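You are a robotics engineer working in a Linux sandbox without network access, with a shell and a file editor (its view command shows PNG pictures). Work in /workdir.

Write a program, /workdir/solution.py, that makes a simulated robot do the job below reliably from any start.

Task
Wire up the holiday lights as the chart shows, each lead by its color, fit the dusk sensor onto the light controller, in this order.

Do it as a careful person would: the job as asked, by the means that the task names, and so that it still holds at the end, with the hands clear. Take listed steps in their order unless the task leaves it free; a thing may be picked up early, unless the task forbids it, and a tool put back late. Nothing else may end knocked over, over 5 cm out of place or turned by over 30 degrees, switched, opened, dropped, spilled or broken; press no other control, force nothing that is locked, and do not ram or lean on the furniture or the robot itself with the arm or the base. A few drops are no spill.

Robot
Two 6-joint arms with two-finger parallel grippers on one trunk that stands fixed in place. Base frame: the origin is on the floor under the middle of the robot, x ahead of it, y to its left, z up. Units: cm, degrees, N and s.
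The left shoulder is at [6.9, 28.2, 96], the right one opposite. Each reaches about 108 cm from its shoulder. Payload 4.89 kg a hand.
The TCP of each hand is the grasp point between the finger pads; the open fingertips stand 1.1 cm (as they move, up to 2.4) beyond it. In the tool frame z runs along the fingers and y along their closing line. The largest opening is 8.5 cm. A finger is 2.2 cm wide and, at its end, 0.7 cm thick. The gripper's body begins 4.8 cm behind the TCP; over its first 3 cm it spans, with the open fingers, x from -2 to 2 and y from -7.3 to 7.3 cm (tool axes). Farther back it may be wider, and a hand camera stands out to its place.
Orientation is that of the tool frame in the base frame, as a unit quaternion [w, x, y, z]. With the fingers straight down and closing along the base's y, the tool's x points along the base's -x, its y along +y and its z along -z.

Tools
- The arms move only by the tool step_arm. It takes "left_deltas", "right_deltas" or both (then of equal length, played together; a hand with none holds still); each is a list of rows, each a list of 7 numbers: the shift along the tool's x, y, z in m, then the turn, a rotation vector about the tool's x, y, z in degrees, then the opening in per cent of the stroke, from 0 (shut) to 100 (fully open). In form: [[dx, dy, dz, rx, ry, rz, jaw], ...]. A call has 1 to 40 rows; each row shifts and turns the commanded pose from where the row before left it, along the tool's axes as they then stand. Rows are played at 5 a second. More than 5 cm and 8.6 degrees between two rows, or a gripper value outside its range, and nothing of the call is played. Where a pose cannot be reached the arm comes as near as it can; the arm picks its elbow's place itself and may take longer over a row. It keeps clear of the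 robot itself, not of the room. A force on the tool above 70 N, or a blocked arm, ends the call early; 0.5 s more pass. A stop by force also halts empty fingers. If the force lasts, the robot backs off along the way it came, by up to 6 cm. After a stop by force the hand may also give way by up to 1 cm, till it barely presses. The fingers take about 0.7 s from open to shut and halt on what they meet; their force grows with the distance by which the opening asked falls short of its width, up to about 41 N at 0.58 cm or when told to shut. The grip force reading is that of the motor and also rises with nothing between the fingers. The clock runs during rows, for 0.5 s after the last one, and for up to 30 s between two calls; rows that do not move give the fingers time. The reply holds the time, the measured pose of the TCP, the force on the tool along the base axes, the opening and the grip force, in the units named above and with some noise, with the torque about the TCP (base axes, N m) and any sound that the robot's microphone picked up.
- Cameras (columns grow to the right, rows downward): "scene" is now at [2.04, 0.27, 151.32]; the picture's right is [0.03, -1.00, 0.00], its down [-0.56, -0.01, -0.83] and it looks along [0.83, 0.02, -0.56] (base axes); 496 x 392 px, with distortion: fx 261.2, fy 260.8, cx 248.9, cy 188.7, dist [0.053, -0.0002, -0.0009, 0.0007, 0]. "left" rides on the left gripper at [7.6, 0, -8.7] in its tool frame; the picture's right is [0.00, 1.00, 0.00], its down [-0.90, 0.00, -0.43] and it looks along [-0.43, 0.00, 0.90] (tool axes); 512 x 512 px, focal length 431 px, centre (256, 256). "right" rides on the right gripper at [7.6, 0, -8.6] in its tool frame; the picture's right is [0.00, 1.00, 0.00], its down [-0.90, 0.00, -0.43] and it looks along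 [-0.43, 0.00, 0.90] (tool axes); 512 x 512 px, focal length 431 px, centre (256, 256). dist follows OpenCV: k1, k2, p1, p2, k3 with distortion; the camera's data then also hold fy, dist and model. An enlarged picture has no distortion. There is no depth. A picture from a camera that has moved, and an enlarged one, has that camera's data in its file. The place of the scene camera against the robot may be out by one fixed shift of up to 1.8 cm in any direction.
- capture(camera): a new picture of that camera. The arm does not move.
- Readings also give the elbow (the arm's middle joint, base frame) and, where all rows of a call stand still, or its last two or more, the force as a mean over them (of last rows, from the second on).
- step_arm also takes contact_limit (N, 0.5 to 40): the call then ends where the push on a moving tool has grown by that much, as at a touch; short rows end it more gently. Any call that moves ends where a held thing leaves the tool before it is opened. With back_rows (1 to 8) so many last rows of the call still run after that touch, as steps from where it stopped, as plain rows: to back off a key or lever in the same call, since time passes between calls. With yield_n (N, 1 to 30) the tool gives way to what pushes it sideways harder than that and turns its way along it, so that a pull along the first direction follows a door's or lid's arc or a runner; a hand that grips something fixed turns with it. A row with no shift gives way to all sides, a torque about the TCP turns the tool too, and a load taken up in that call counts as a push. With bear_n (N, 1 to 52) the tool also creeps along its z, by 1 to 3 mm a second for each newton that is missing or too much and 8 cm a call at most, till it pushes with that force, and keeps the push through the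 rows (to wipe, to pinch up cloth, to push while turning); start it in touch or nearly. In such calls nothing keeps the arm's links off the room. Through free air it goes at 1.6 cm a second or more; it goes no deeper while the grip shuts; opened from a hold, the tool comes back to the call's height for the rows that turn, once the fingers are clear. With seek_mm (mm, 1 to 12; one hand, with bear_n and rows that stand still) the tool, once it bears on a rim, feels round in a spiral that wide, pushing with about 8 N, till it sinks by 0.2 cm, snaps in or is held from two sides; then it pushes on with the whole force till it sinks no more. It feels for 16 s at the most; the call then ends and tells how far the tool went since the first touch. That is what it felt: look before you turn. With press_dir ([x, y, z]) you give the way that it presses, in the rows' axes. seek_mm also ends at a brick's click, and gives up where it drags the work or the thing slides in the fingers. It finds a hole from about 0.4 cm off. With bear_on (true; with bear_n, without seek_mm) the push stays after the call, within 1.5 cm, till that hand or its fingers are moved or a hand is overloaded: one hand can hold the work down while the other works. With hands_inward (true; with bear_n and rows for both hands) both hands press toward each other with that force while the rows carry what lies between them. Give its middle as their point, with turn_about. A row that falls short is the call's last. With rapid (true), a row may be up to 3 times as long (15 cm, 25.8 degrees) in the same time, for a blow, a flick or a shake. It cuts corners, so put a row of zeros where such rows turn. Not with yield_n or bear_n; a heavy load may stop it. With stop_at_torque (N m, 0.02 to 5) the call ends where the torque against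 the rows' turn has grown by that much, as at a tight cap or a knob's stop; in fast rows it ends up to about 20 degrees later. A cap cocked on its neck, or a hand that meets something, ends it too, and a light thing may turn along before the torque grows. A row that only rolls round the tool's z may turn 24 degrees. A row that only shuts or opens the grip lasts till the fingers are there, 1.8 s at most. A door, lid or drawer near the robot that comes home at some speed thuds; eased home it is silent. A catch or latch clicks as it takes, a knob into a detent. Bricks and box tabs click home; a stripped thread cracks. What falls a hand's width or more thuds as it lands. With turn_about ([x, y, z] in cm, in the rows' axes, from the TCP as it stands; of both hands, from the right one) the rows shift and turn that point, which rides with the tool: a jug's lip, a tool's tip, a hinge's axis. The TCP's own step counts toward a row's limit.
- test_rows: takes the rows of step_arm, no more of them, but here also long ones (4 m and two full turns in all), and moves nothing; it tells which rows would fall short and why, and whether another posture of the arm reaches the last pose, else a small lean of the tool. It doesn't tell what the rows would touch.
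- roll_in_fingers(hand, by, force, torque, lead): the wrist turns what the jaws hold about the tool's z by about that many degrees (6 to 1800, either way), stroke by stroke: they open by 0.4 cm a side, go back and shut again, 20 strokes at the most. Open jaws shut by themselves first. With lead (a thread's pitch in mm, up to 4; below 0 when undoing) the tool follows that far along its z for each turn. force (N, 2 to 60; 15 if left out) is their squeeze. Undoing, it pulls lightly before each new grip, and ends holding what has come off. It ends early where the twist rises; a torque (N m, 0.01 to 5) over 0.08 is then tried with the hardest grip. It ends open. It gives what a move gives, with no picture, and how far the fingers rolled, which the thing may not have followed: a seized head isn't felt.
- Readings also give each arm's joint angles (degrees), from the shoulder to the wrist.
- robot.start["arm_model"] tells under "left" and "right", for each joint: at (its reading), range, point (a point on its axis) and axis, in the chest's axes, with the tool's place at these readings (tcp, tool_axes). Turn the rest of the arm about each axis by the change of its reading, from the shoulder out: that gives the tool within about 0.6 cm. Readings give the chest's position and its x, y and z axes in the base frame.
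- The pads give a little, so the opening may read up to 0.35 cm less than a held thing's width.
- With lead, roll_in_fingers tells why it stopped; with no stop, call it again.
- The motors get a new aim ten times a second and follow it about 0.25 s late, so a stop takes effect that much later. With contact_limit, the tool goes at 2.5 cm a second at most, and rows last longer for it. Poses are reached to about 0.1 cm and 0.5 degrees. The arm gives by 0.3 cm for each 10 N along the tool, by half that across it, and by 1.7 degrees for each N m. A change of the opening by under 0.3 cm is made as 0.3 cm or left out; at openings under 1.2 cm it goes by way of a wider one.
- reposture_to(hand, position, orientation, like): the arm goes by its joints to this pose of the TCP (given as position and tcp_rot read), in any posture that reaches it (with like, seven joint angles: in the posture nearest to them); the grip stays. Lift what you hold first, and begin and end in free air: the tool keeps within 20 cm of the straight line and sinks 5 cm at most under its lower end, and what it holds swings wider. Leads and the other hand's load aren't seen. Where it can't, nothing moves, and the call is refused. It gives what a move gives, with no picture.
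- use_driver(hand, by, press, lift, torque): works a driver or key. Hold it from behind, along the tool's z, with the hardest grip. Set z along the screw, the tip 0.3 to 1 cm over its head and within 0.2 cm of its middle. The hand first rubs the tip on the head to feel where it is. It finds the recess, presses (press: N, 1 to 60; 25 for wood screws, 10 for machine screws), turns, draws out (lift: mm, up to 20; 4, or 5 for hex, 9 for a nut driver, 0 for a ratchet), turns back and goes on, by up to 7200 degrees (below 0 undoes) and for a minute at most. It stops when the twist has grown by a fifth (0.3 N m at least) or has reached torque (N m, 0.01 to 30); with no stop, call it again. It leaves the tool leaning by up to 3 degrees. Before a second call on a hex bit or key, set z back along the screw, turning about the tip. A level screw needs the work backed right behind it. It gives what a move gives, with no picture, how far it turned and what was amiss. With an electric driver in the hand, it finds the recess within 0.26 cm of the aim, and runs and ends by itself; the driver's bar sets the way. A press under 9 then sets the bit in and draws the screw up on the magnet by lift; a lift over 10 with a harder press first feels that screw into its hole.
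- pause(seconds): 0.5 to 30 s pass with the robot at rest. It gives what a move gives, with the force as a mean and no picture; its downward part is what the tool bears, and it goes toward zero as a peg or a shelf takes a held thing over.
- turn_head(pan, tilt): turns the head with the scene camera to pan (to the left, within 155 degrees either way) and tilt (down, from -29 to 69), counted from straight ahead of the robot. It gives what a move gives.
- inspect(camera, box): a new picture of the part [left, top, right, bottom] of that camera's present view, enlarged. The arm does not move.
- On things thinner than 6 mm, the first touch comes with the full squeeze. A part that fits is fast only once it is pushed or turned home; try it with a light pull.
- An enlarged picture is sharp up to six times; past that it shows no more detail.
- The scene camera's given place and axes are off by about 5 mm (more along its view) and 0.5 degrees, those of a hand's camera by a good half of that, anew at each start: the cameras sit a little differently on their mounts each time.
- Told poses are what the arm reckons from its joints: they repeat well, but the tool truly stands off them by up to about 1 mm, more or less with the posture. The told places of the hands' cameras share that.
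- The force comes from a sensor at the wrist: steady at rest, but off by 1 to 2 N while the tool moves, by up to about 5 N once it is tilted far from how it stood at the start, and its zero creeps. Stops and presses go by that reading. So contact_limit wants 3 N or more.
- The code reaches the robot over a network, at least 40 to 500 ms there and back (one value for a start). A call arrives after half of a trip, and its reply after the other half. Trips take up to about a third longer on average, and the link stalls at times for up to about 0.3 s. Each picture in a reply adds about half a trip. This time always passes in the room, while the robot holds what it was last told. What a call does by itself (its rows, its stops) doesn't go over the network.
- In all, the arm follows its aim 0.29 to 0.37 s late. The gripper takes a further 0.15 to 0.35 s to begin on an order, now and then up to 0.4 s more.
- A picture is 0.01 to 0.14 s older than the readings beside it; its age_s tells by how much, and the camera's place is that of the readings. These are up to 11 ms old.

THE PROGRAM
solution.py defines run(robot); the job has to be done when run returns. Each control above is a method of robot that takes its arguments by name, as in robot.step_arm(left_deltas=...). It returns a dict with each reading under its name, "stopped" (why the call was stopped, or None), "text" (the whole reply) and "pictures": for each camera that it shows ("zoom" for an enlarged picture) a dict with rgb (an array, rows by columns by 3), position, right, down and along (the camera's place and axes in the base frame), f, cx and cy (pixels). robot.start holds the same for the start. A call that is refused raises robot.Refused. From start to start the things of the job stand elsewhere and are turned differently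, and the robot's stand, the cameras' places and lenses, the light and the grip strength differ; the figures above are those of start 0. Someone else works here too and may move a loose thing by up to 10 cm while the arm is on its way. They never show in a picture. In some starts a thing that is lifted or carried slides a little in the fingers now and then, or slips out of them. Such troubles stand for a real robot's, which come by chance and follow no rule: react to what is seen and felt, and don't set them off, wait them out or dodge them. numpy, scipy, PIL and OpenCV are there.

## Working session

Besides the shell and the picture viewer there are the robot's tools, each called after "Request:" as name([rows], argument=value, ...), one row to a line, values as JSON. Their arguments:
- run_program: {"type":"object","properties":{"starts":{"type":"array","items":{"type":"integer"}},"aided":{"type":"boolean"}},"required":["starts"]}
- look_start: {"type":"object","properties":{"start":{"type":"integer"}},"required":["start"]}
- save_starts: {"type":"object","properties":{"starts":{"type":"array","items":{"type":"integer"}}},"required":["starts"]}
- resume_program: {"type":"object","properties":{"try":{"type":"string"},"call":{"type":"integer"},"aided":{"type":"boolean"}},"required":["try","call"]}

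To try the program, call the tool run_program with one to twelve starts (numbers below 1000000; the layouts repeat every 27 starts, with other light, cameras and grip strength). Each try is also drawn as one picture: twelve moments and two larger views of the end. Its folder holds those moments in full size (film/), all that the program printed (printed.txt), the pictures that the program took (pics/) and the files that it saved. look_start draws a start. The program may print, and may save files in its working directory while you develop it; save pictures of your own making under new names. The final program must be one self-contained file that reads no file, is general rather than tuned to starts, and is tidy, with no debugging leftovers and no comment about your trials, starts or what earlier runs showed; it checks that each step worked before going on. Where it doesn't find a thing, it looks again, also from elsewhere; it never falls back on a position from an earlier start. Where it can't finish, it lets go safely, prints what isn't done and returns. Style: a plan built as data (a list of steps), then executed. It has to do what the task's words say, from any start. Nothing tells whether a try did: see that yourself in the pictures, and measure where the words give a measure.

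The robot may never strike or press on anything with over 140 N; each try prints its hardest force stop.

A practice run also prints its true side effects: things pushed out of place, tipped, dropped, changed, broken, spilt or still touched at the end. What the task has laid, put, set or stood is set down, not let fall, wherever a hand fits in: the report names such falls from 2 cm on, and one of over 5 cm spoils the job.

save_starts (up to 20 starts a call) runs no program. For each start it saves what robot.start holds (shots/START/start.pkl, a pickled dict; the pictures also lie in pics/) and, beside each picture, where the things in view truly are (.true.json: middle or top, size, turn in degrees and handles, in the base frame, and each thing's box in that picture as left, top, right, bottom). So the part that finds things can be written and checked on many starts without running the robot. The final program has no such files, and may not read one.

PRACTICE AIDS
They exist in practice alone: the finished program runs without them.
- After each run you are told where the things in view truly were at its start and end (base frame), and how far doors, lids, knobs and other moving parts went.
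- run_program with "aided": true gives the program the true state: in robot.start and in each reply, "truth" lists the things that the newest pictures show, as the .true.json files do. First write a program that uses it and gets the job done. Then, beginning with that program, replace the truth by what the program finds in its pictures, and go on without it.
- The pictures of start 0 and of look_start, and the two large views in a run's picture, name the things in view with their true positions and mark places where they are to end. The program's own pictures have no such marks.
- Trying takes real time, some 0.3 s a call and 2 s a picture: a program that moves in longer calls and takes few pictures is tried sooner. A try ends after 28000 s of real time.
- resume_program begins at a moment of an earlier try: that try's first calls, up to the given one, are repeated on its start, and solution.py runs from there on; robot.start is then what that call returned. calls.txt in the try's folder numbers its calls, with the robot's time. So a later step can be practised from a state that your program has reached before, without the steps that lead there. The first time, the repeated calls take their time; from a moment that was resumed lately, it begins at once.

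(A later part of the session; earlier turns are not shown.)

View /workdir/pics/a.png

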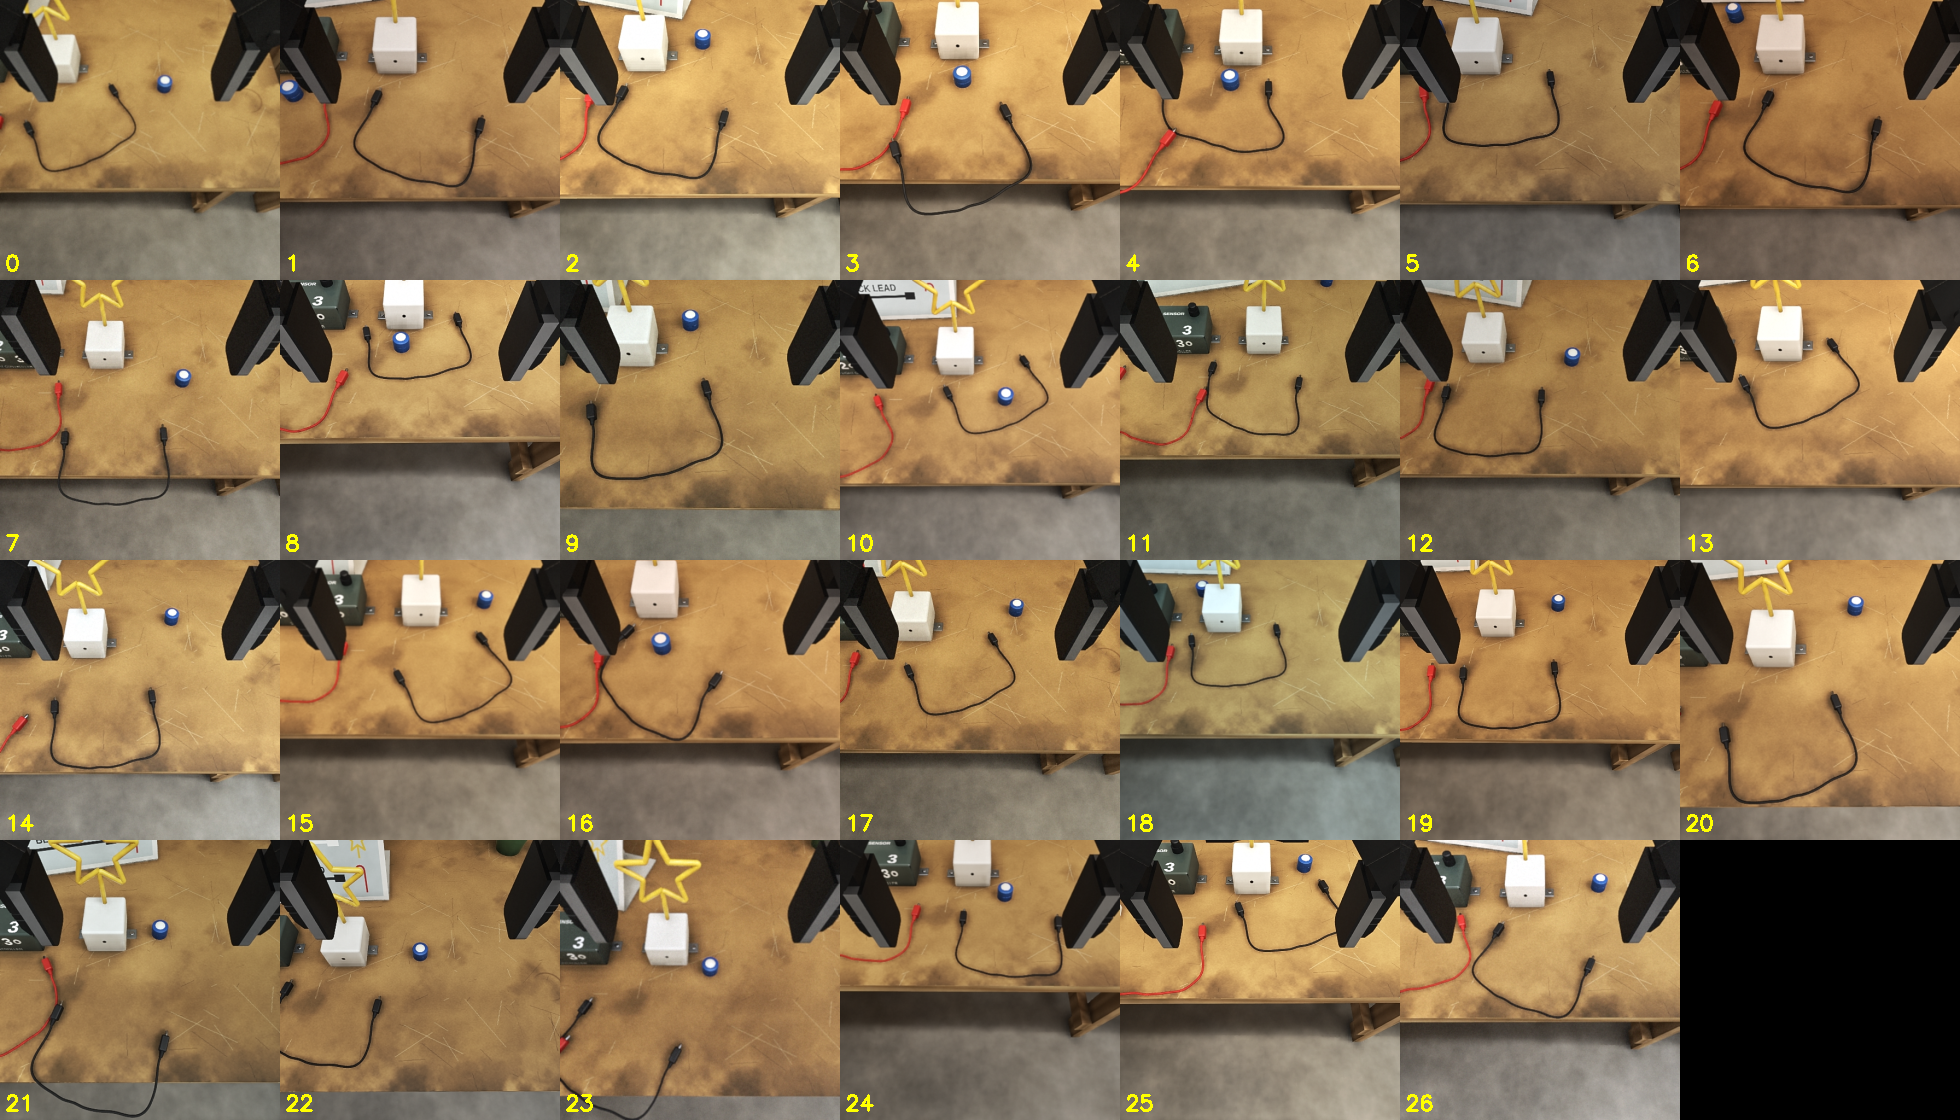

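```bash
cd /workdir; cat > dev/p1.py <<'E'
import itertools
from dataclasses import dataclass

import cv2
import numpy as np
from scipy.optimize import least_squares
from scipy.spatial.transform import Rotation

X, Y, Z = np.eye(3)
STROKE = 8.5
CAMERA_PLACE = np.array([7.6, 0.0, -8.7])
CAMERA_AXIS = np.array([-0.43, 0.0, 0.903])
SOCKET_HEIGHT = 3.8
OUTPUTS = np.array([[0.0, y, SOCKET_HEIGHT] for y in (6.0, 0.0, -6.0)])


class Setback(Exception):
    """An attempt came to nothing; the step may be tried afresh."""


def unit(v):
    return v / np.linalg.norm(v, axis=-1, keepdims=True)


def turn(axis, degrees):
    return Rotation.from_rotvec(np.radians(degrees) * np.asarray(axis, float)).as_matrix()


def attitude(heading=0.0, pitch=0.0, lean=0.0):
    """Tool axes: fingers down, pitched forward, leant to the left, then turned to a heading."""
    return turn(Z, heading) @ turn(X, lean) @ turn(Y, -pitch) @ np.diag([-1.0, 1.0, -1.0])


@dataclass
class Pose:
    p: np.ndarray
    R: np.ndarray

    def __matmul__(self, other):
        return Pose(self.place(other.p), self.R @ other.R)

    def place(self, points):
        return np.asarray(points) @ self.R.T + self.p

    def inverse(self):
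        return Pose(-self.R.T @ self.p, self.R.T)

    def shifted(self, by):
        return Pose(self.p + by, self.R)


def looking_at(point, distance, axes):
    """The tool pose that has a point in the middle of the hand camera's picture."""
    return Pose(np.asarray(point, float) - axes @ (CAMERA_PLACE + distance * CAMERA_AXIS), axes)


@dataclass
class View:
    rgb: np.ndarray
    pose: Pose
    f: float
    centre: np.ndarray

    def project(self, points):
        local = self.pose.inverse().place(points)
        return self.centre + self.f * local[..., :2] / np.maximum(local[..., 2:], 1e-3)

    def rays(self, pixels):
        flat = (np.asarray(pixels, float) - self.centre) / self.f
        return unit(np.concatenate([flat, np.ones_like(flat[..., :1])], -1)) @ self.pose.R.T

    def on_plane(self, pixels, normal, level):
        rays = self.rays(pixels)
        return self.pose.p + rays * ((level - self.pose.p @ normal) / (rays @ normal))[..., None]

    def scale(self, point):
        """Pixels to the centimetre at a point."""
        return self.f / self.pose.inverse().place(point)[..., 2]

    def sample(self, image, points):
        """The image's values at a grid of points in space; zero outside the picture."""
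        return cv2.remap(image, self.project(points).astype(np.float32), None, cv2.INTER_LINEAR)


class Link:
    """The robot with its newest readings."""

    def __init__(self, robot):
        self.robot = robot
        self.reply = robot.start

    def call(self, tool, **arguments):
        self.reply = getattr(self.robot, tool)(**arguments)
        return self.reply


class Arm:
    def __init__(self, link, name):
        self.link = link
        self.name = name
        self.side = 1 if name == "left" else -1
        self.bench = Pose(np.zeros(3), np.eye(3))
        self.mount = Pose(np.zeros(3), np.eye(3))
        self.opening = STROKE

    def read(self, what):
        return self.link.reply[f"{self.name}_{what}"]

    @property
    def pose(self):
        w, x, y, z = self.read("tcp_rot")
        told = Pose(np.array(self.read("position")), Rotation.from_quat([x, y, z, w]).as_matrix())
        return self.bench.inverse() @ told

    def row(self, shift=(0, 0, 0), twist=(0, 0, 0)):
        return [float(v) for v in (*np.divide(shift, 100), *twist, 100 * self.opening / STROKE)]

    def go(self, *poses, stride=4.0, rest=1, **options):
        rows, here = [], self.pose
        for there in poses:
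            shift = there.p - here.p
            twist = Rotation.from_matrix(here.R.T @ there.R).as_rotvec(degrees=True)
            count = int(max(np.linalg.norm(shift) / stride, np.linalg.norm(twist) / 8.0)) + 1
            for k in range(count):
                axes = here.R @ turn(twist, k / count)
                rows.append(self.row(axes.T @ shift / count, twist / count))
            here = there
        rows += [self.row()] * rest
        for first in range(0, len(rows), 40):
            reply = self.link.call("step_arm", **{f"{self.name}_deltas": rows[first:first + 40]}, **options)
            if reply["stopped"]:
                return reply["stopped"]
        return None

    def view(self, picture):
        told = Pose(picture["position"], np.column_stack([picture[k] for k in ("right", "down", "along")]))
        return View(picture["rgb"], self.bench.inverse() @ told @ self.mount, picture["f"],
                    np.array([picture["cx"], picture["cy"]]) - 0.5)

    def look(self):
        return self.view(self.link.call("capture", camera=self.name)["pictures"][self.name])


def disc(size):
    size = int(size) // 2 * 2 + 1
    return cv2.getStructuringElement(cv2.MORPH_ELLIPSE, (size, size))


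def find_holes(view):
    """Small dark spots with a light, colourless rim all round: (pixel, width in pixels) of each."""
    blue = cv2.GaussianBlur(view.rgb[..., 2].astype(np.float32), (0, 0), 0.6)
    holes = []
    for share in (0.55, 0.7):
        light = cv2.morphologyEx(blue, cv2.MORPH_CLOSE, disc(21))
        count, labels, stats, _ = cv2.connectedComponentsWithStats((blue < share * light).astype(np.uint8), connectivity=4)
        for k in range(1, count):
            left, top, width, height, area = stats[k]
            if not (6 <= area <= 350 and area > 0.5 * width * height and max(width, height) < 3 * min(width, height)):
                continue
            if min(left, top) < 4 or left + width + 4 > blue.shape[1] or top + height + 4 > blue.shape[0]:
                continue
            window = np.s_[top - 4:top + height + 4, left - 4:left + width + 4]
            spot = (labels[window] == k).astype(np.uint8)
            grown = cv2.dilate(spot, disc(3)) > 0
            rim = blue[window][(cv2.dilate(spot, disc(5)) > 0) & ~grown]
            level = np.median(rim)
            if level < 70 or rim.min() < 0.55 * level or blue[window][grown].min() > 0.55 * level:
                continue
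            weight = np.clip(0.85 * level - blue[window], 0, None) * grown
            rows, columns = np.mgrid[window]
            pixel = np.array([(weight * columns).sum(), (weight * rows).sum()]) / weight.sum()
            if all(np.linalg.norm(pixel - other) > 3 for other, _ in holes):
                holes.append((pixel, max(width, height)))
    return holes


def find_outputs(view):
    """The controller's three sockets: their pixels, from the left, and their middle in space."""
    grey = view.rgb.mean(2).astype(np.float32)
    best = None
    for trio in itertools.combinations(find_holes(view), 3):
        pixels = np.array(sorted((pixel for pixel, _ in trio), key=lambda pixel: -pixel[0]))
        a, b, c = view.rays(pixels)
        (ka, kc), *_ = np.linalg.lstsq(np.column_stack([a, c]), 2 * b, rcond=None)
        span = ka * a - kc * c
        distance = np.linalg.norm(OUTPUTS[0] - OUTPUTS[2]) / np.linalg.norm(span)
        bend = distance * np.linalg.norm((ka * a + kc * c) / 2 - b)
        slope = abs(unit(span)[2])
        if bend > 0.1 or slope > 0.1 or unit(span)[1] < 0.8:
            continue
        middle = view.pose.p + distance * b
        widths = np.array([width for _, width in trio]) / view.scale(middle)
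        beside = middle + np.outer(OUTPUTS[:, 1] - 1.6, unit(span))
        rings = middle + np.outer(OUTPUTS[:, 1] - 0.52, unit(span))
        dark, light = view.sample(grey, np.array([beside, rings]))
        if 0.35 < widths.min() and widths.max() < 1.05 and (dark < 0.7 * light).all():
            if best is None or bend + slope < best[0]:
                best = bend + slope, pixels, middle
    return best and best[1:]


def calibrate(arm, sightings):
    """Fit the camera's seat on the hand, and the bench's place, to sightings of the outputs."""
    def unpack(v):
        return Pose(v[:3], turn(v[3:6], 1.0)), Pose(v[6:9], turn(Z, v[9]))

    def misfit(v):
        mount, bench = unpack(v)
        errors = [View(None, view.pose @ mount, view.f, view.centre).project(bench.place(OUTPUTS)) - pixels
                  for view, pixels, _ in sightings]
        return np.concatenate([np.ravel(errors), v[:6]])

    fit = least_squares(misfit, np.r_[np.zeros(6), sightings[-1][2] - OUTPUTS[1], 0.0], loss="soft_l1")
    arm.mount, arm.bench = unpack(fit.x)
    print(arm.name, len(sightings), fit.x.round(2), np.abs(fit.fun[:-6]).max().round(2))
E
cat > dev/e4.py <<'E'
import pickle
def run(robot):
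    link=Link(robot); arms=[Arm(link,'left'),Arm(link,'right')]; data={}
    def shot(arm,name):
        v=arm.look(); data[arm.name+'_'+name]=(link.reply['pictures'][arm.name],link.reply.get('truth')); return v
    arms[1].go(Pose(np.array([50.,-50,106]),attitude(0,10)))
    mid=None
    for arm in arms:
        s=arm.side; sight=[]
        if mid is None:
            for y in (5,-15):
                arm.go(Pose(np.array([62.,y,97]),attitude(0,30)))
                v=shot(arm,f'find{y}'); f=find_outputs(v)
                if f: mid=f[1]; sight.append((v,*f)); break
            print('found',y,mid)
            if mid is None: break
        for i,(d,hd,p,l) in enumerate([(22,12,15,0),(20,-15,45,0),(22,-45,12,0),(26,-5,25,-25)]):
            arm.go(looking_at(mid,d,attitude(s*hd,p,s*l)),rest=2)
            v=shot(arm,f'cal{i}'); f=find_outputs(v)
            if f: mid=f[1]; sight.append((v,*f))
        calibrate(arm,sight)
        data[arm.name]=[(q.p,q.R) for q in (arm.mount,arm.bench)]
        if s>0:
            arm.go(looking_at([25,0,16],58,attitude(0,50)));shot(arm,'chart')
        for y in ((12,38) if s>0 else (-12,-38)):
            arm.go(looking_at([-9,y,0],39,attitude(0,10)));shot(arm,f'over{y}')
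        if s<0:
            arm.go(looking_at([9,-22,0],47,attitude(0,0)));shot(arm,'back')
            print([t for t in link.reply['truth'] if t['name'] in('dusk sensor','wiring chart')],link.reply['right_joint angles'])
        else: arm.go(arm.bench.inverse()@Pose(np.array([50.,50,106]),attitude(0,10)))
    pickle.dump(data,open('survey.pkl','wb'))
E
cat dev/p1.py dev/e4.py > solution.py; cat > /tmp/t.py <<'E'
import sys,pickle; sys.path.insert(0,'/workdir/dev')
from p1 import *
a=Arm(None,'left')
for i in range(9):
    v=a.view(pickle.load(open(f'/workdir/runs/005_start0/cal{i}.pkl','rb'))[0]); f=find_outputs(v); print(len(find_holes(v)),f and f[1])
print(type(pickle.load(open(f'/workdir/runs/005_start0/cal0.pkl','rb'))[1]['truth']))
for s in range(27):
    d=pickle.load(open(f'/workdir/shots/{s}/start.pkl','rb'))
    for h in('left','right'):
        v=a.view(d['pictures'][h]); f=find_outputs(v)
        if f: print(s,h,len(find_holes(v)),f[1])
E
python /tmp/t.py
```

```text
12 [87.86464661  5.05124254 77.49206497]
9 [87.81016558  4.9977507  77.4987301 ]
11 [88.01598591  5.07936004 77.45623081]
17 [87.6725057   5.05872374 77.3849955 ]
9 [87.95440887  5.06402664 77.47511008]
10 [87.82199318  5.23447628 77.36244191]
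11 [87.7736909   4.83462914 77.52174246]
14 None
4 None
<class 'list'>
11 left 4 [8.26890461e+01 7.69564762e-02 7.72283932e+01]
17 left 6 [88.18882822  4.82224439 76.85949688]
```

Request:
run_program(starts=[5,6,11,13,18,25], aided=true)

```text
start 5: the program crashed; ended at 5 s after 3 calls; force stops 0; side effects: none; picture: runs/007_start5/film.png
truly, at the start (base frame, cm): red lead middle [66.5, -5.6, 73.3]; red plug middle [73.1, 6.5, 73.7], turned -75.0 degrees; red plug middle [78.3, -12.8, 73.7], turned -75.0 degrees; white lead middle [65.2, 19.4, 73.3]; white plug middle [68.4, 32.9, 73.7], turned -60.0 degrees; white plug middle [78.5, 15.6, 73.7], turned -60.0 degrees; black lead middle [71.1, -28.2, 73.3]; black plug middle [81.7, -37.0, 73.7], turned -83.0 degrees; light controller middle [88.0, 0.0, 77.2], turned -90.0 degrees
truly, at the end (base frame, cm): red lead middle [66.5, -5.6, 73.3]; red plug middle [73.1, 6.5, 73.7], turned -75.0 degrees; red plug middle [78.3, -12.8, 73.7], turned -75.0 degrees; white lead middle [65.2, 19.4, 73.3]; white plug middle [68.4, 32.9, 73.7], turned -60.0 degrees; white plug middle [78.5, 15.6, 73.7], turned -60.0 degrees; black lead middle [71.1, -28.2, 73.3]; black plug middle [79.4, -17.2, 73.7], turned -83.0 degrees; black plug middle [81.7, -37.0, 73.7], turned -83.0 degrees; light controller middle [88.0, 0.0, 77.2], turned -90.0 degrees; dusk sensor middle [95.1, -12.1, 74.4], turned -6.0 degrees
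found 5 [82.72004352 -0.37267517 76.8844974 ]
Traceback (most recent call last):
  File "solution.py", line 233, in run
    arm.go(looking_at(mid,d,attitude(s*hd,p,s*l)),rest=2)
    ~~~~~~^^^^^^^^^^^^^^^^^^^^^^^^^^^^^^^^^^^^^^^^^^^^^^^
  File "solution.py", line 119, in go
    rows, here = [], self.pose
                     ^^^^^^^^^
  File "solution.py", line 111, in pose
    w, x, y, z = self.read("tcp_rot")
                 ~~~~~~~~~^^^^^^^^^^^
  File "solution.py", line 107, in read
    return self.link.reply[f"{self.name}_{what}"]
           ~~~~~~~~~~~~~~~^^^^^^^^^^^^^^^^^^^^^^^
KeyError: 'left_tcp_rot'

start 6: the program crashed; ended at 6 s after 3 calls; force stops 0; side effects: none; picture: runs/007_start6/film.png
truly, at the start (base frame, cm): red lead middle [72.3, 5.1, 73.3]; red plug middle [83.6, 13.1, 73.7], turned -101.0 degrees; red plug middle [79.8, -6.6, 73.7], turned -101.0 degrees; white lead middle [61.4, 26.3, 72.4]; white plug middle [67.7, 38.6, 73.7], turned -74.0 degrees; white plug middle [73.2, 19.4, 73.7], turned -74.0 degrees; black lead middle [69.8, -22.3, 73.3]; black plug middle [81.9, -15.7, 73.7], turned -108.0 degrees; black plug middle [75.9, -34.7, 73.7], turned -108.0 degrees; light controller middle [93.0, 5.0, 77.2], turned -90.0 degrees
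truly, at the end (base frame, cm): red lead middle [72.3, 5.1, 73.3]; red plug middle [83.6, 13.1, 73.7], turned -101.0 degrees; red plug middle [79.8, -6.6, 73.7], turned -101.0 degrees; white lead middle [61.4, 26.3, 72.4]; white plug middle [67.7, 38.6, 73.7], turned -74.0 degrees; white plug middle [73.2, 19.4, 73.7], turned -74.0 degrees; black lead middle [69.8, -22.3, 73.3]; black plug middle [81.9, -15.7, 73.7], turned -108.0 degrees; black plug middle [75.9, -34.7, 73.7], turned -108.0 degrees; light controller middle [93.0, 5.0, 77.2], turned -90.0 degrees
found 5 [87.7744678   4.97392468 76.38444955]
Traceback (most recent call last):
  File "solution.py", line 233, in run
    arm.go(looking_at(mid,d,attitude(s*hd,p,s*l)),rest=2)
    ~~~~~~^^^^^^^^^^^^^^^^^^^^^^^^^^^^^^^^^^^^^^^^^^^^^^^
  File "solution.py", line 119, in go
    rows, here = [], self.pose
                     ^^^^^^^^^
  File "solution.py", line 111, in pose
    w, x, y, z = self.read("tcp_rot")
                 ~~~~~~~~~^^^^^^^^^^^
  File "solution.py", line 107, in read
    return self.link.reply[f"{self.name}_{what}"]
           ~~~~~~~~~~~~~~~^^^^^^^^^^^^^^^^^^^^^^^
KeyError: 'left_tcp_rot'

start 11: the program crashed; ended at 5 s after 3 calls; force stops 0; side effects: none; picture: runs/007_start11/film.png
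truly, at the start (base frame, cm): red lead middle [65.0, 3.0, 73.3]; red plug middle [77.1, 9.7, 73.7], turned -107.0 degrees; red plug middle [71.1, -9.4, 73.7], turned -107.0 degrees; white lead middle [67.0, 32.9, 73.3]; white plug middle [78.7, 40.4, 73.7], turned -104.0 degrees; white plug middle [74.0, 20.9, 73.7], turned -104.0 degrees; black lead middle [66.7, -20.2, 73.3]; black plug middle [78.6, -11.2, 73.7], turned -103.0 degrees; black plug middle [74.2, -30.7, 73.7], turned -103.0 degrees; light controller middle [88.0, 0.0, 77.2], turned -90.0 degrees
truly, at the end (base frame, cm): red lead middle [65.0, 3.0, 73.3]; red plug middle [77.1, 9.7, 73.7], turned -107.0 degrees; red plug middle [71.1, -9.4, 73.7], turned -107.0 degrees; white lead middle [67.0, 32.9, 73.3]; white plug middle [78.7, 40.4, 73.7], turned -104.0 degrees; white plug middle [74.0, 20.9, 73.7], turned -104.0 degrees; black lead middle [66.7, -20.2, 73.3]; black plug middle [78.6, -11.2, 73.7], turned -103.0 degrees; black plug middle [74.2, -30.7, 73.7], turned -103.0 degrees; light controller middle [88.0, 0.0, 77.2], turned -90.0 degrees
found 5 [82.33920403  0.09747131 77.08946748]
Traceback (most recent call last):
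  File "solution.py", line 233, in run
    arm.go(looking_at(mid,d,attitude(s*hd,p,s*l)),rest=2)
    ~~~~~~^^^^^^^^^^^^^^^^^^^^^^^^^^^^^^^^^^^^^^^^^^^^^^^
  File "solution.py", line 119, in go
    rows, here = [], self.pose
                     ^^^^^^^^^
  File "solution.py", line 111, in pose
    w, x, y, z = self.read("tcp_rot")
                 ~~~~~~~~~^^^^^^^^^^^
  File "solution.py", line 107, in read
    return self.link.reply[f"{self.name}_{what}"]
           ~~~~~~~~~~~~~~~^^^^^^^^^^^^^^^^^^^^^^^
KeyError: 'left_tcp_rot'

start 13: the program crashed; ended at 5 s after 3 calls; force stops 0; side effects: none; picture: runs/007_start13/film.png
truly, at the start (base frame, cm): red lead middle [66.5, 8.8, 73.3]; red plug middle [73.1, 21.0, 73.7], turned -75.0 degrees; red plug middle [78.4, 1.7, 73.7], turned -74.0 degrees; white lead middle [58.0, 17.1, 72.9]; white plug middle [67.8, 26.7, 73.7], turned -92.0 degrees; white plug middle [67.1, 6.7, 73.7], turned -92.0 degrees; black lead middle [73.9, -29.3, 73.3]; black plug middle [77.4, -15.9, 73.7], turned -61.0 degrees; black plug middle [87.1, -33.4, 73.7], turned -61.0 degrees; light controller middle [88.0, 0.0, 77.2], turned -90.0 degrees
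truly, at the end (base frame, cm): red lead middle [66.5, 8.8, 73.3]; red plug middle [73.1, 21.0, 73.7], turned -75.0 degrees; red plug middle [78.4, 1.7, 73.7], turned -74.0 degrees; white lead middle [58.0, 17.1, 72.9]; white plug middle [67.8, 26.7, 73.7], turned -92.0 degrees; white plug middle [67.1, 6.7, 73.7], turned -92.0 degrees; black lead middle [73.9, -29.3, 73.3]; black plug middle [77.4, -15.9, 73.7], turned -61.0 degrees; black plug middle [87.1, -33.4, 73.7], turned -61.0 degrees; light controller middle [88.0, 0.0, 77.2], turned -90.0 degrees
found 5 [82.82852279 -0.15360117 77.12515116]
Traceback (most recent call last):
  File "solution.py", line 233, in run
    arm.go(looking_at(mid,d,attitude(s*hd,p,s*l)),rest=2)
    ~~~~~~^^^^^^^^^^^^^^^^^^^^^^^^^^^^^^^^^^^^^^^^^^^^^^^
  File "solution.py", line 119, in go
    rows, here = [], self.pose
                     ^^^^^^^^^
  File "solution.py", line 111, in pose
    w, x, y, z = self.read("tcp_rot")
                 ~~~~~~~~~^^^^^^^^^^^
  File "solution.py", line 107, in read
    return self.link.reply[f"{self.name}_{what}"]
           ~~~~~~~~~~~~~~~^^^^^^^^^^^^^^^^^^^^^^^
KeyError: 'left_tcp_rot'

start 18: the program crashed; ended at 4 s after 3 calls; force stops 0; side effects: none; picture: runs/007_start18/film.png
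truly, at the start (base frame, cm): red lead middle [67.7, -21.1, 73.3]; red plug middle [77.6, -11.4, 73.7], turned -92.0 degrees; red plug middle [76.9, -31.4, 73.7], turned -92.0 degrees; white lead middle [68.8, 11.6, 73.3]; white plug middle [78.0, 22.0, 73.7], turned -88.0 degrees; white plug middle [78.8, 2.0, 73.7], turned -88.0 degrees; black lead middle [72.2, -47.3, 73.3]; black plug middle [80.0, -35.8, 73.7], turned -81.0 degrees; black plug middle [83.3, -55.6, 73.7], turned -80.0 degrees; light controller middle [88.0, -20.0, 77.2], turned -90.0 degrees
truly, at the end (base frame, cm): red lead middle [67.7, -21.1, 73.3]; red plug middle [77.6, -11.4, 73.7], turned -92.0 degrees; red plug middle [76.9, -31.4, 73.7], turned -92.0 degrees; white lead middle [68.8, 11.6, 73.3]; white plug middle [78.0, 22.0, 73.7], turned -88.0 degrees; white plug middle [78.8, 2.0, 73.7], turned -88.0 degrees; black lead middle [72.2, -47.3, 73.3]; black plug middle [80.0, -35.8, 73.7], turned -81.0 degrees; black plug middle [83.3, -55.6, 73.7], turned -80.0 degrees; light controller middle [88.0, -20.0, 77.2], turned -90.0 degrees
Traceback (most recent call last):
  File "solution.py", line 227, in run
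    arm.go(Pose(np.array([62.,y,97]),attitude(0,30)))
    ~~~~~~^^^^^^^^^^^^^^^^^^^^^^^^^^^^^^^^^^^^^^^^^^^
  File "solution.py", line 119, in go
    rows, here = [], self.pose
                     ^^^^^^^^^
  File "solution.py", line 111, in pose
    w, x, y, z = self.read("tcp_rot")
                 ~~~~~~~~~^^^^^^^^^^^
  File "solution.py", line 107, in read
    return self.link.reply[f"{self.name}_{what}"]
           ~~~~~~~~~~~~~~~^^^^^^^^^^^^^^^^^^^^^^^
KeyError: 'left_tcp_rot'

start 25: the program crashed; ended at 4 s after 3 calls; force stops 0; side effects: none; picture: runs/007_start25/film.png
truly, at the start (base frame, cm): red lead middle [62.1, -3.5, 73.3]; red plug middle [71.1, 7.0, 73.7], turned -87.0 degrees; red plug middle [72.2, -13.0, 73.7], turned -87.0 degrees; white lead middle [67.4, 14.8, 73.3]; white plug middle [75.6, 26.0, 73.7], turned -83.0 degrees; white plug middle [78.2, 6.1, 73.7], turned -83.0 degrees; black lead middle [72.6, -32.9, 73.3]; black plug middle [78.3, -20.3, 73.7], turned -71.0 degrees; black plug middle [84.9, -39.3, 73.7], turned -71.0 degrees; light controller middle [88.0, 0.0, 77.2], turned -90.0 degrees
truly, at the end (base frame, cm): red lead middle [62.1, -3.5, 73.3]; red plug middle [71.1, 7.0, 73.7], turned -87.0 degrees; red plug middle [72.2, -13.0, 73.7], turned -87.0 degrees; white lead middle [67.4, 14.8, 73.3]; white plug middle [75.6, 26.0, 73.7], turned -83.0 degrees; white plug middle [78.2, 6.1, 73.7], turned -83.0 degrees; black lead middle [72.6, -32.9, 73.3]; black plug middle [78.3, -20.3, 73.7], turned -71.0 degrees; black plug middle [84.9, -39.3, 73.7], turned -71.0 degrees; light controller middle [88.0, 0.0, 77.2], turned -90.0 degrees
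found 5 [83.00750884 -0.16277198 76.41849295]
Traceback (most recent call last):
  File "solution.py", line 233, in run
    arm.go(looking_at(mid,d,attitude(s*hd,p,s*l)),rest=2)
    ~~~~~~^^^^^^^^^^^^^^^^^^^^^^^^^^^^^^^^^^^^^^^^^^^^^^^
  File "solution.py", line 119, in go
    rows, here = [], self.pose
                     ^^^^^^^^^
  File "solution.py", line 111, in pose
    w, x, y, z = self.read("tcp_rot")
                 ~~~~~~~~~^^^^^^^^^^^
  File "solution.py", line 107, in read
    return self.link.reply[f"{self.name}_{what}"]
           ~~~~~~~~~~~~~~~^^^^^^^^^^^^^^^^^^^^^^^
KeyError: 'left_tcp_rot'
```

```bash
cd /workdir; python - <<'E'
s=open('dev/p1.py').read()
s=s.replace("""        self.reply = getattr(self.robot, tool)(**arguments)
        return self.reply
""","""        reply = getattr(self.robot, tool)(**arguments)
        self.reply = {**self.reply, **reply}
        return reply
""")
open('dev/p1.py','w').write(s)
s=open('dev/e4.py').read()
s=s.replace("print([t for t in","print([(t['name'],t['centre'],t['size'],t['yaw']) for t in")
open('dev/e4.py','w').write(s)
E
cat dev/p1.py dev/e4.py > solution.py
```

```text
(no output)
```

Request:
run_program(starts=[6,13], aided=true)

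```text
start 6: the program ran to its end; ended at 48 s after 32 calls; force stops 0; side effects: none; picture: runs/008_start6/film.png
truly, at the start (base frame, cm): red lead middle [72.3, 5.1, 73.3]; red plug middle [83.6, 13.1, 73.7], turned -101.0 degrees; red plug middle [79.8, -6.6, 73.7], turned -101.0 degrees; white lead middle [61.4, 26.3, 72.4]; white plug middle [67.7, 38.6, 73.7], turned -74.0 degrees; white plug middle [73.2, 19.4, 73.7], turned -74.0 degrees; black lead middle [69.8, -22.3, 73.3]; black plug middle [81.9, -15.7, 73.7], turned -108.0 degrees; black plug middle [75.9, -34.7, 73.7], turned -108.0 degrees; light controller middle [93.0, 5.0, 77.2], turned -90.0 degrees
truly, at the end (base frame, cm): red lead middle [72.3, 5.1, 73.3]; red plug middle [79.8, -6.6, 73.7], turned -101.0 degrees; white lead middle [61.4, 26.3, 72.4]; white plug middle [67.7, 38.6, 73.7], turned -74.0 degrees; black lead middle [69.8, -22.3, 73.3]; black plug middle [81.9, -15.7, 73.7], turned -108.0 degrees; black plug middle [75.9, -34.7, 73.7], turned -108.0 degrees; light controller middle [93.0, 5.0, 77.2], turned -90.0 degrees; dusk sensor middle [104.3, -6.4, 74.4], turned 32.0 degrees
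found 5 [87.7744678   4.97392468 76.38444955]
left 5 [-1.000e-02  2.300e-01 -4.000e-02 -3.100e-01  6.000e-02 -2.800e-01
  8.802e+01  5.020e+00  7.299e+01  2.000e-02] 0.36
right 4 [ 3.000e-02  4.000e-02  1.300e-01 -1.800e-01  6.000e-02  4.000e-02
  8.795e+01  5.000e+00  7.305e+01  1.900e-01] 0.23
[('dusk sensor', [104.3, -6.4, 74.4], [3.4, 3.4, 2.8], 32.0)] [8.5, 50.7, 0.0, 27.4, 78.1, 90.4, 8.3]

start 13: the program ran to its end; ended at 45 s after 32 calls; force stops 0; side effects: none; picture: runs/008_start13/film.png
truly, at the start (base frame, cm): red lead middle [66.5, 8.8, 73.3]; red plug middle [73.1, 21.0, 73.7], turned -75.0 degrees; red plug middle [78.4, 1.7, 73.7], turned -74.0 degrees; white lead middle [58.0, 17.1, 72.9]; white plug middle [67.8, 26.7, 73.7], turned -92.0 degrees; white plug middle [67.1, 6.7, 73.7], turned -92.0 degrees; black lead middle [73.9, -29.3, 73.3]; black plug middle [77.4, -15.9, 73.7], turned -61.0 degrees; black plug middle [87.1, -33.4, 73.7], turned -61.0 degrees; light controller middle [88.0, 0.0, 77.2], turned -90.0 degrees
truly, at the end (base frame, cm): red lead middle [66.5, 8.8, 73.3]; red plug middle [73.1, 21.0, 73.7], turned -75.0 degrees; red plug middle [78.4, 1.7, 73.7], turned -74.0 degrees; white lead middle [58.0, 17.1, 72.9]; white plug middle [67.8, 26.7, 73.7], turned -92.0 degrees; white plug middle [67.1, 6.7, 73.7], turned -92.0 degrees; black lead middle [73.9, -29.3, 73.3]; black plug middle [77.4, -15.9, 73.7], turned -61.0 degrees; black plug middle [87.1, -33.4, 73.7], turned -61.0 degrees; light controller middle [88.0, 0.0, 77.2], turned -90.0 degrees; dusk sensor middle [97.0, -2.0, 74.4], turned -94.0 degrees
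found 5 [82.84391588 -0.17593372 77.1629896 ]
left 5 [ 8.000e-02  8.000e-02  3.200e-01  3.300e-01  1.700e-01  9.000e-02
  8.301e+01  4.000e-02  7.304e+01 -2.000e-01] 0.39
right 3 [-3.300e-01  2.000e-01 -3.800e-01  1.400e-01 -7.000e-02  1.100e-01
  8.305e+01 -5.000e-02  7.307e+01 -7.000e-02] 0.22
[('dusk sensor', [97.0, -2.0, 74.4], [3.4, 3.4, 2.8], -94.0)] [5.1, 37.0, 0.0, 51.6, 88.8, 90.1, 5.2]
```

```bash
cd /workdir; cat > /tmp/t.py <<'E'
import pickle,numpy as np,cv2,sys
ims=[]
for r,keys in (('008_start6',['left_chart','left_over38','right_over-12','right_back']),('008_start13',['left_chart','right_back','right_cal0','right_cal1','right_cal2','right_cal3','left_over12','right_over-38'])):
    d=pickle.load(open(f'runs/{r}/survey.pkl','rb'))
    for k in keys:
        im=cv2.resize(d[k][0]['rgb'][::-1,::-1],(400,400),interpolation=cv2.INTER_AREA); cv2.putText(im,k,(5,390),0,0.6,(255,255,0),1); ims.append(im)
cv2.imwrite('pics/a.png',np.vstack([np.hstack(ims[i:i+4]) for i in range(0,12,4)])[...,::-1])
E
python /tmp/t.py
```

```text
(no output)
```

View /workdir/pics/a.png

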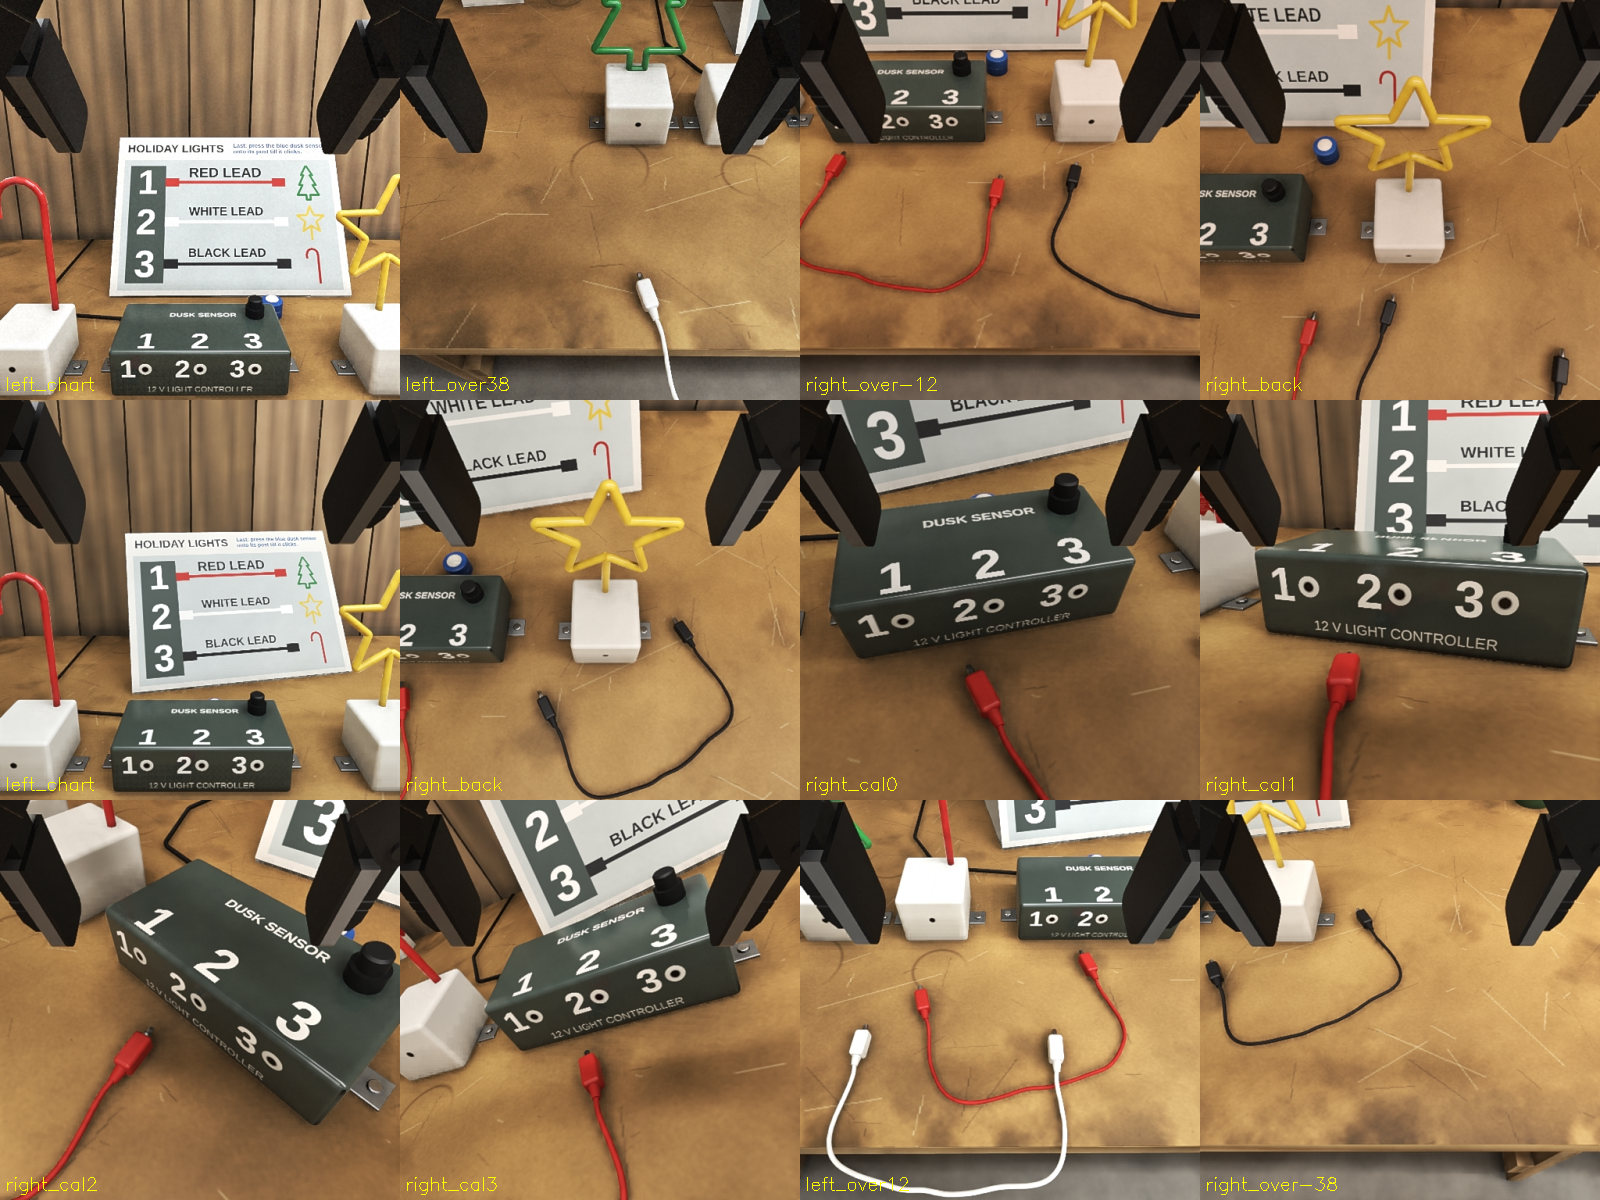

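```bash
cd /workdir; sed -i 's/looking_at(\[25,0,16\],58,attitude(0,50))/looking_at([25,0,20],55,attitude(0,55))/; s/^ *print(.found.*$//' dev/e4.py; sed -i 's/    print(arm.name, len(sightings).*/    print(len(sightings), fit.x[6:].round(2).tolist(), end=" ")/' dev/p1.py; cat dev/p1.py dev/e4.py > solution.py
```

```text
(no output)
```

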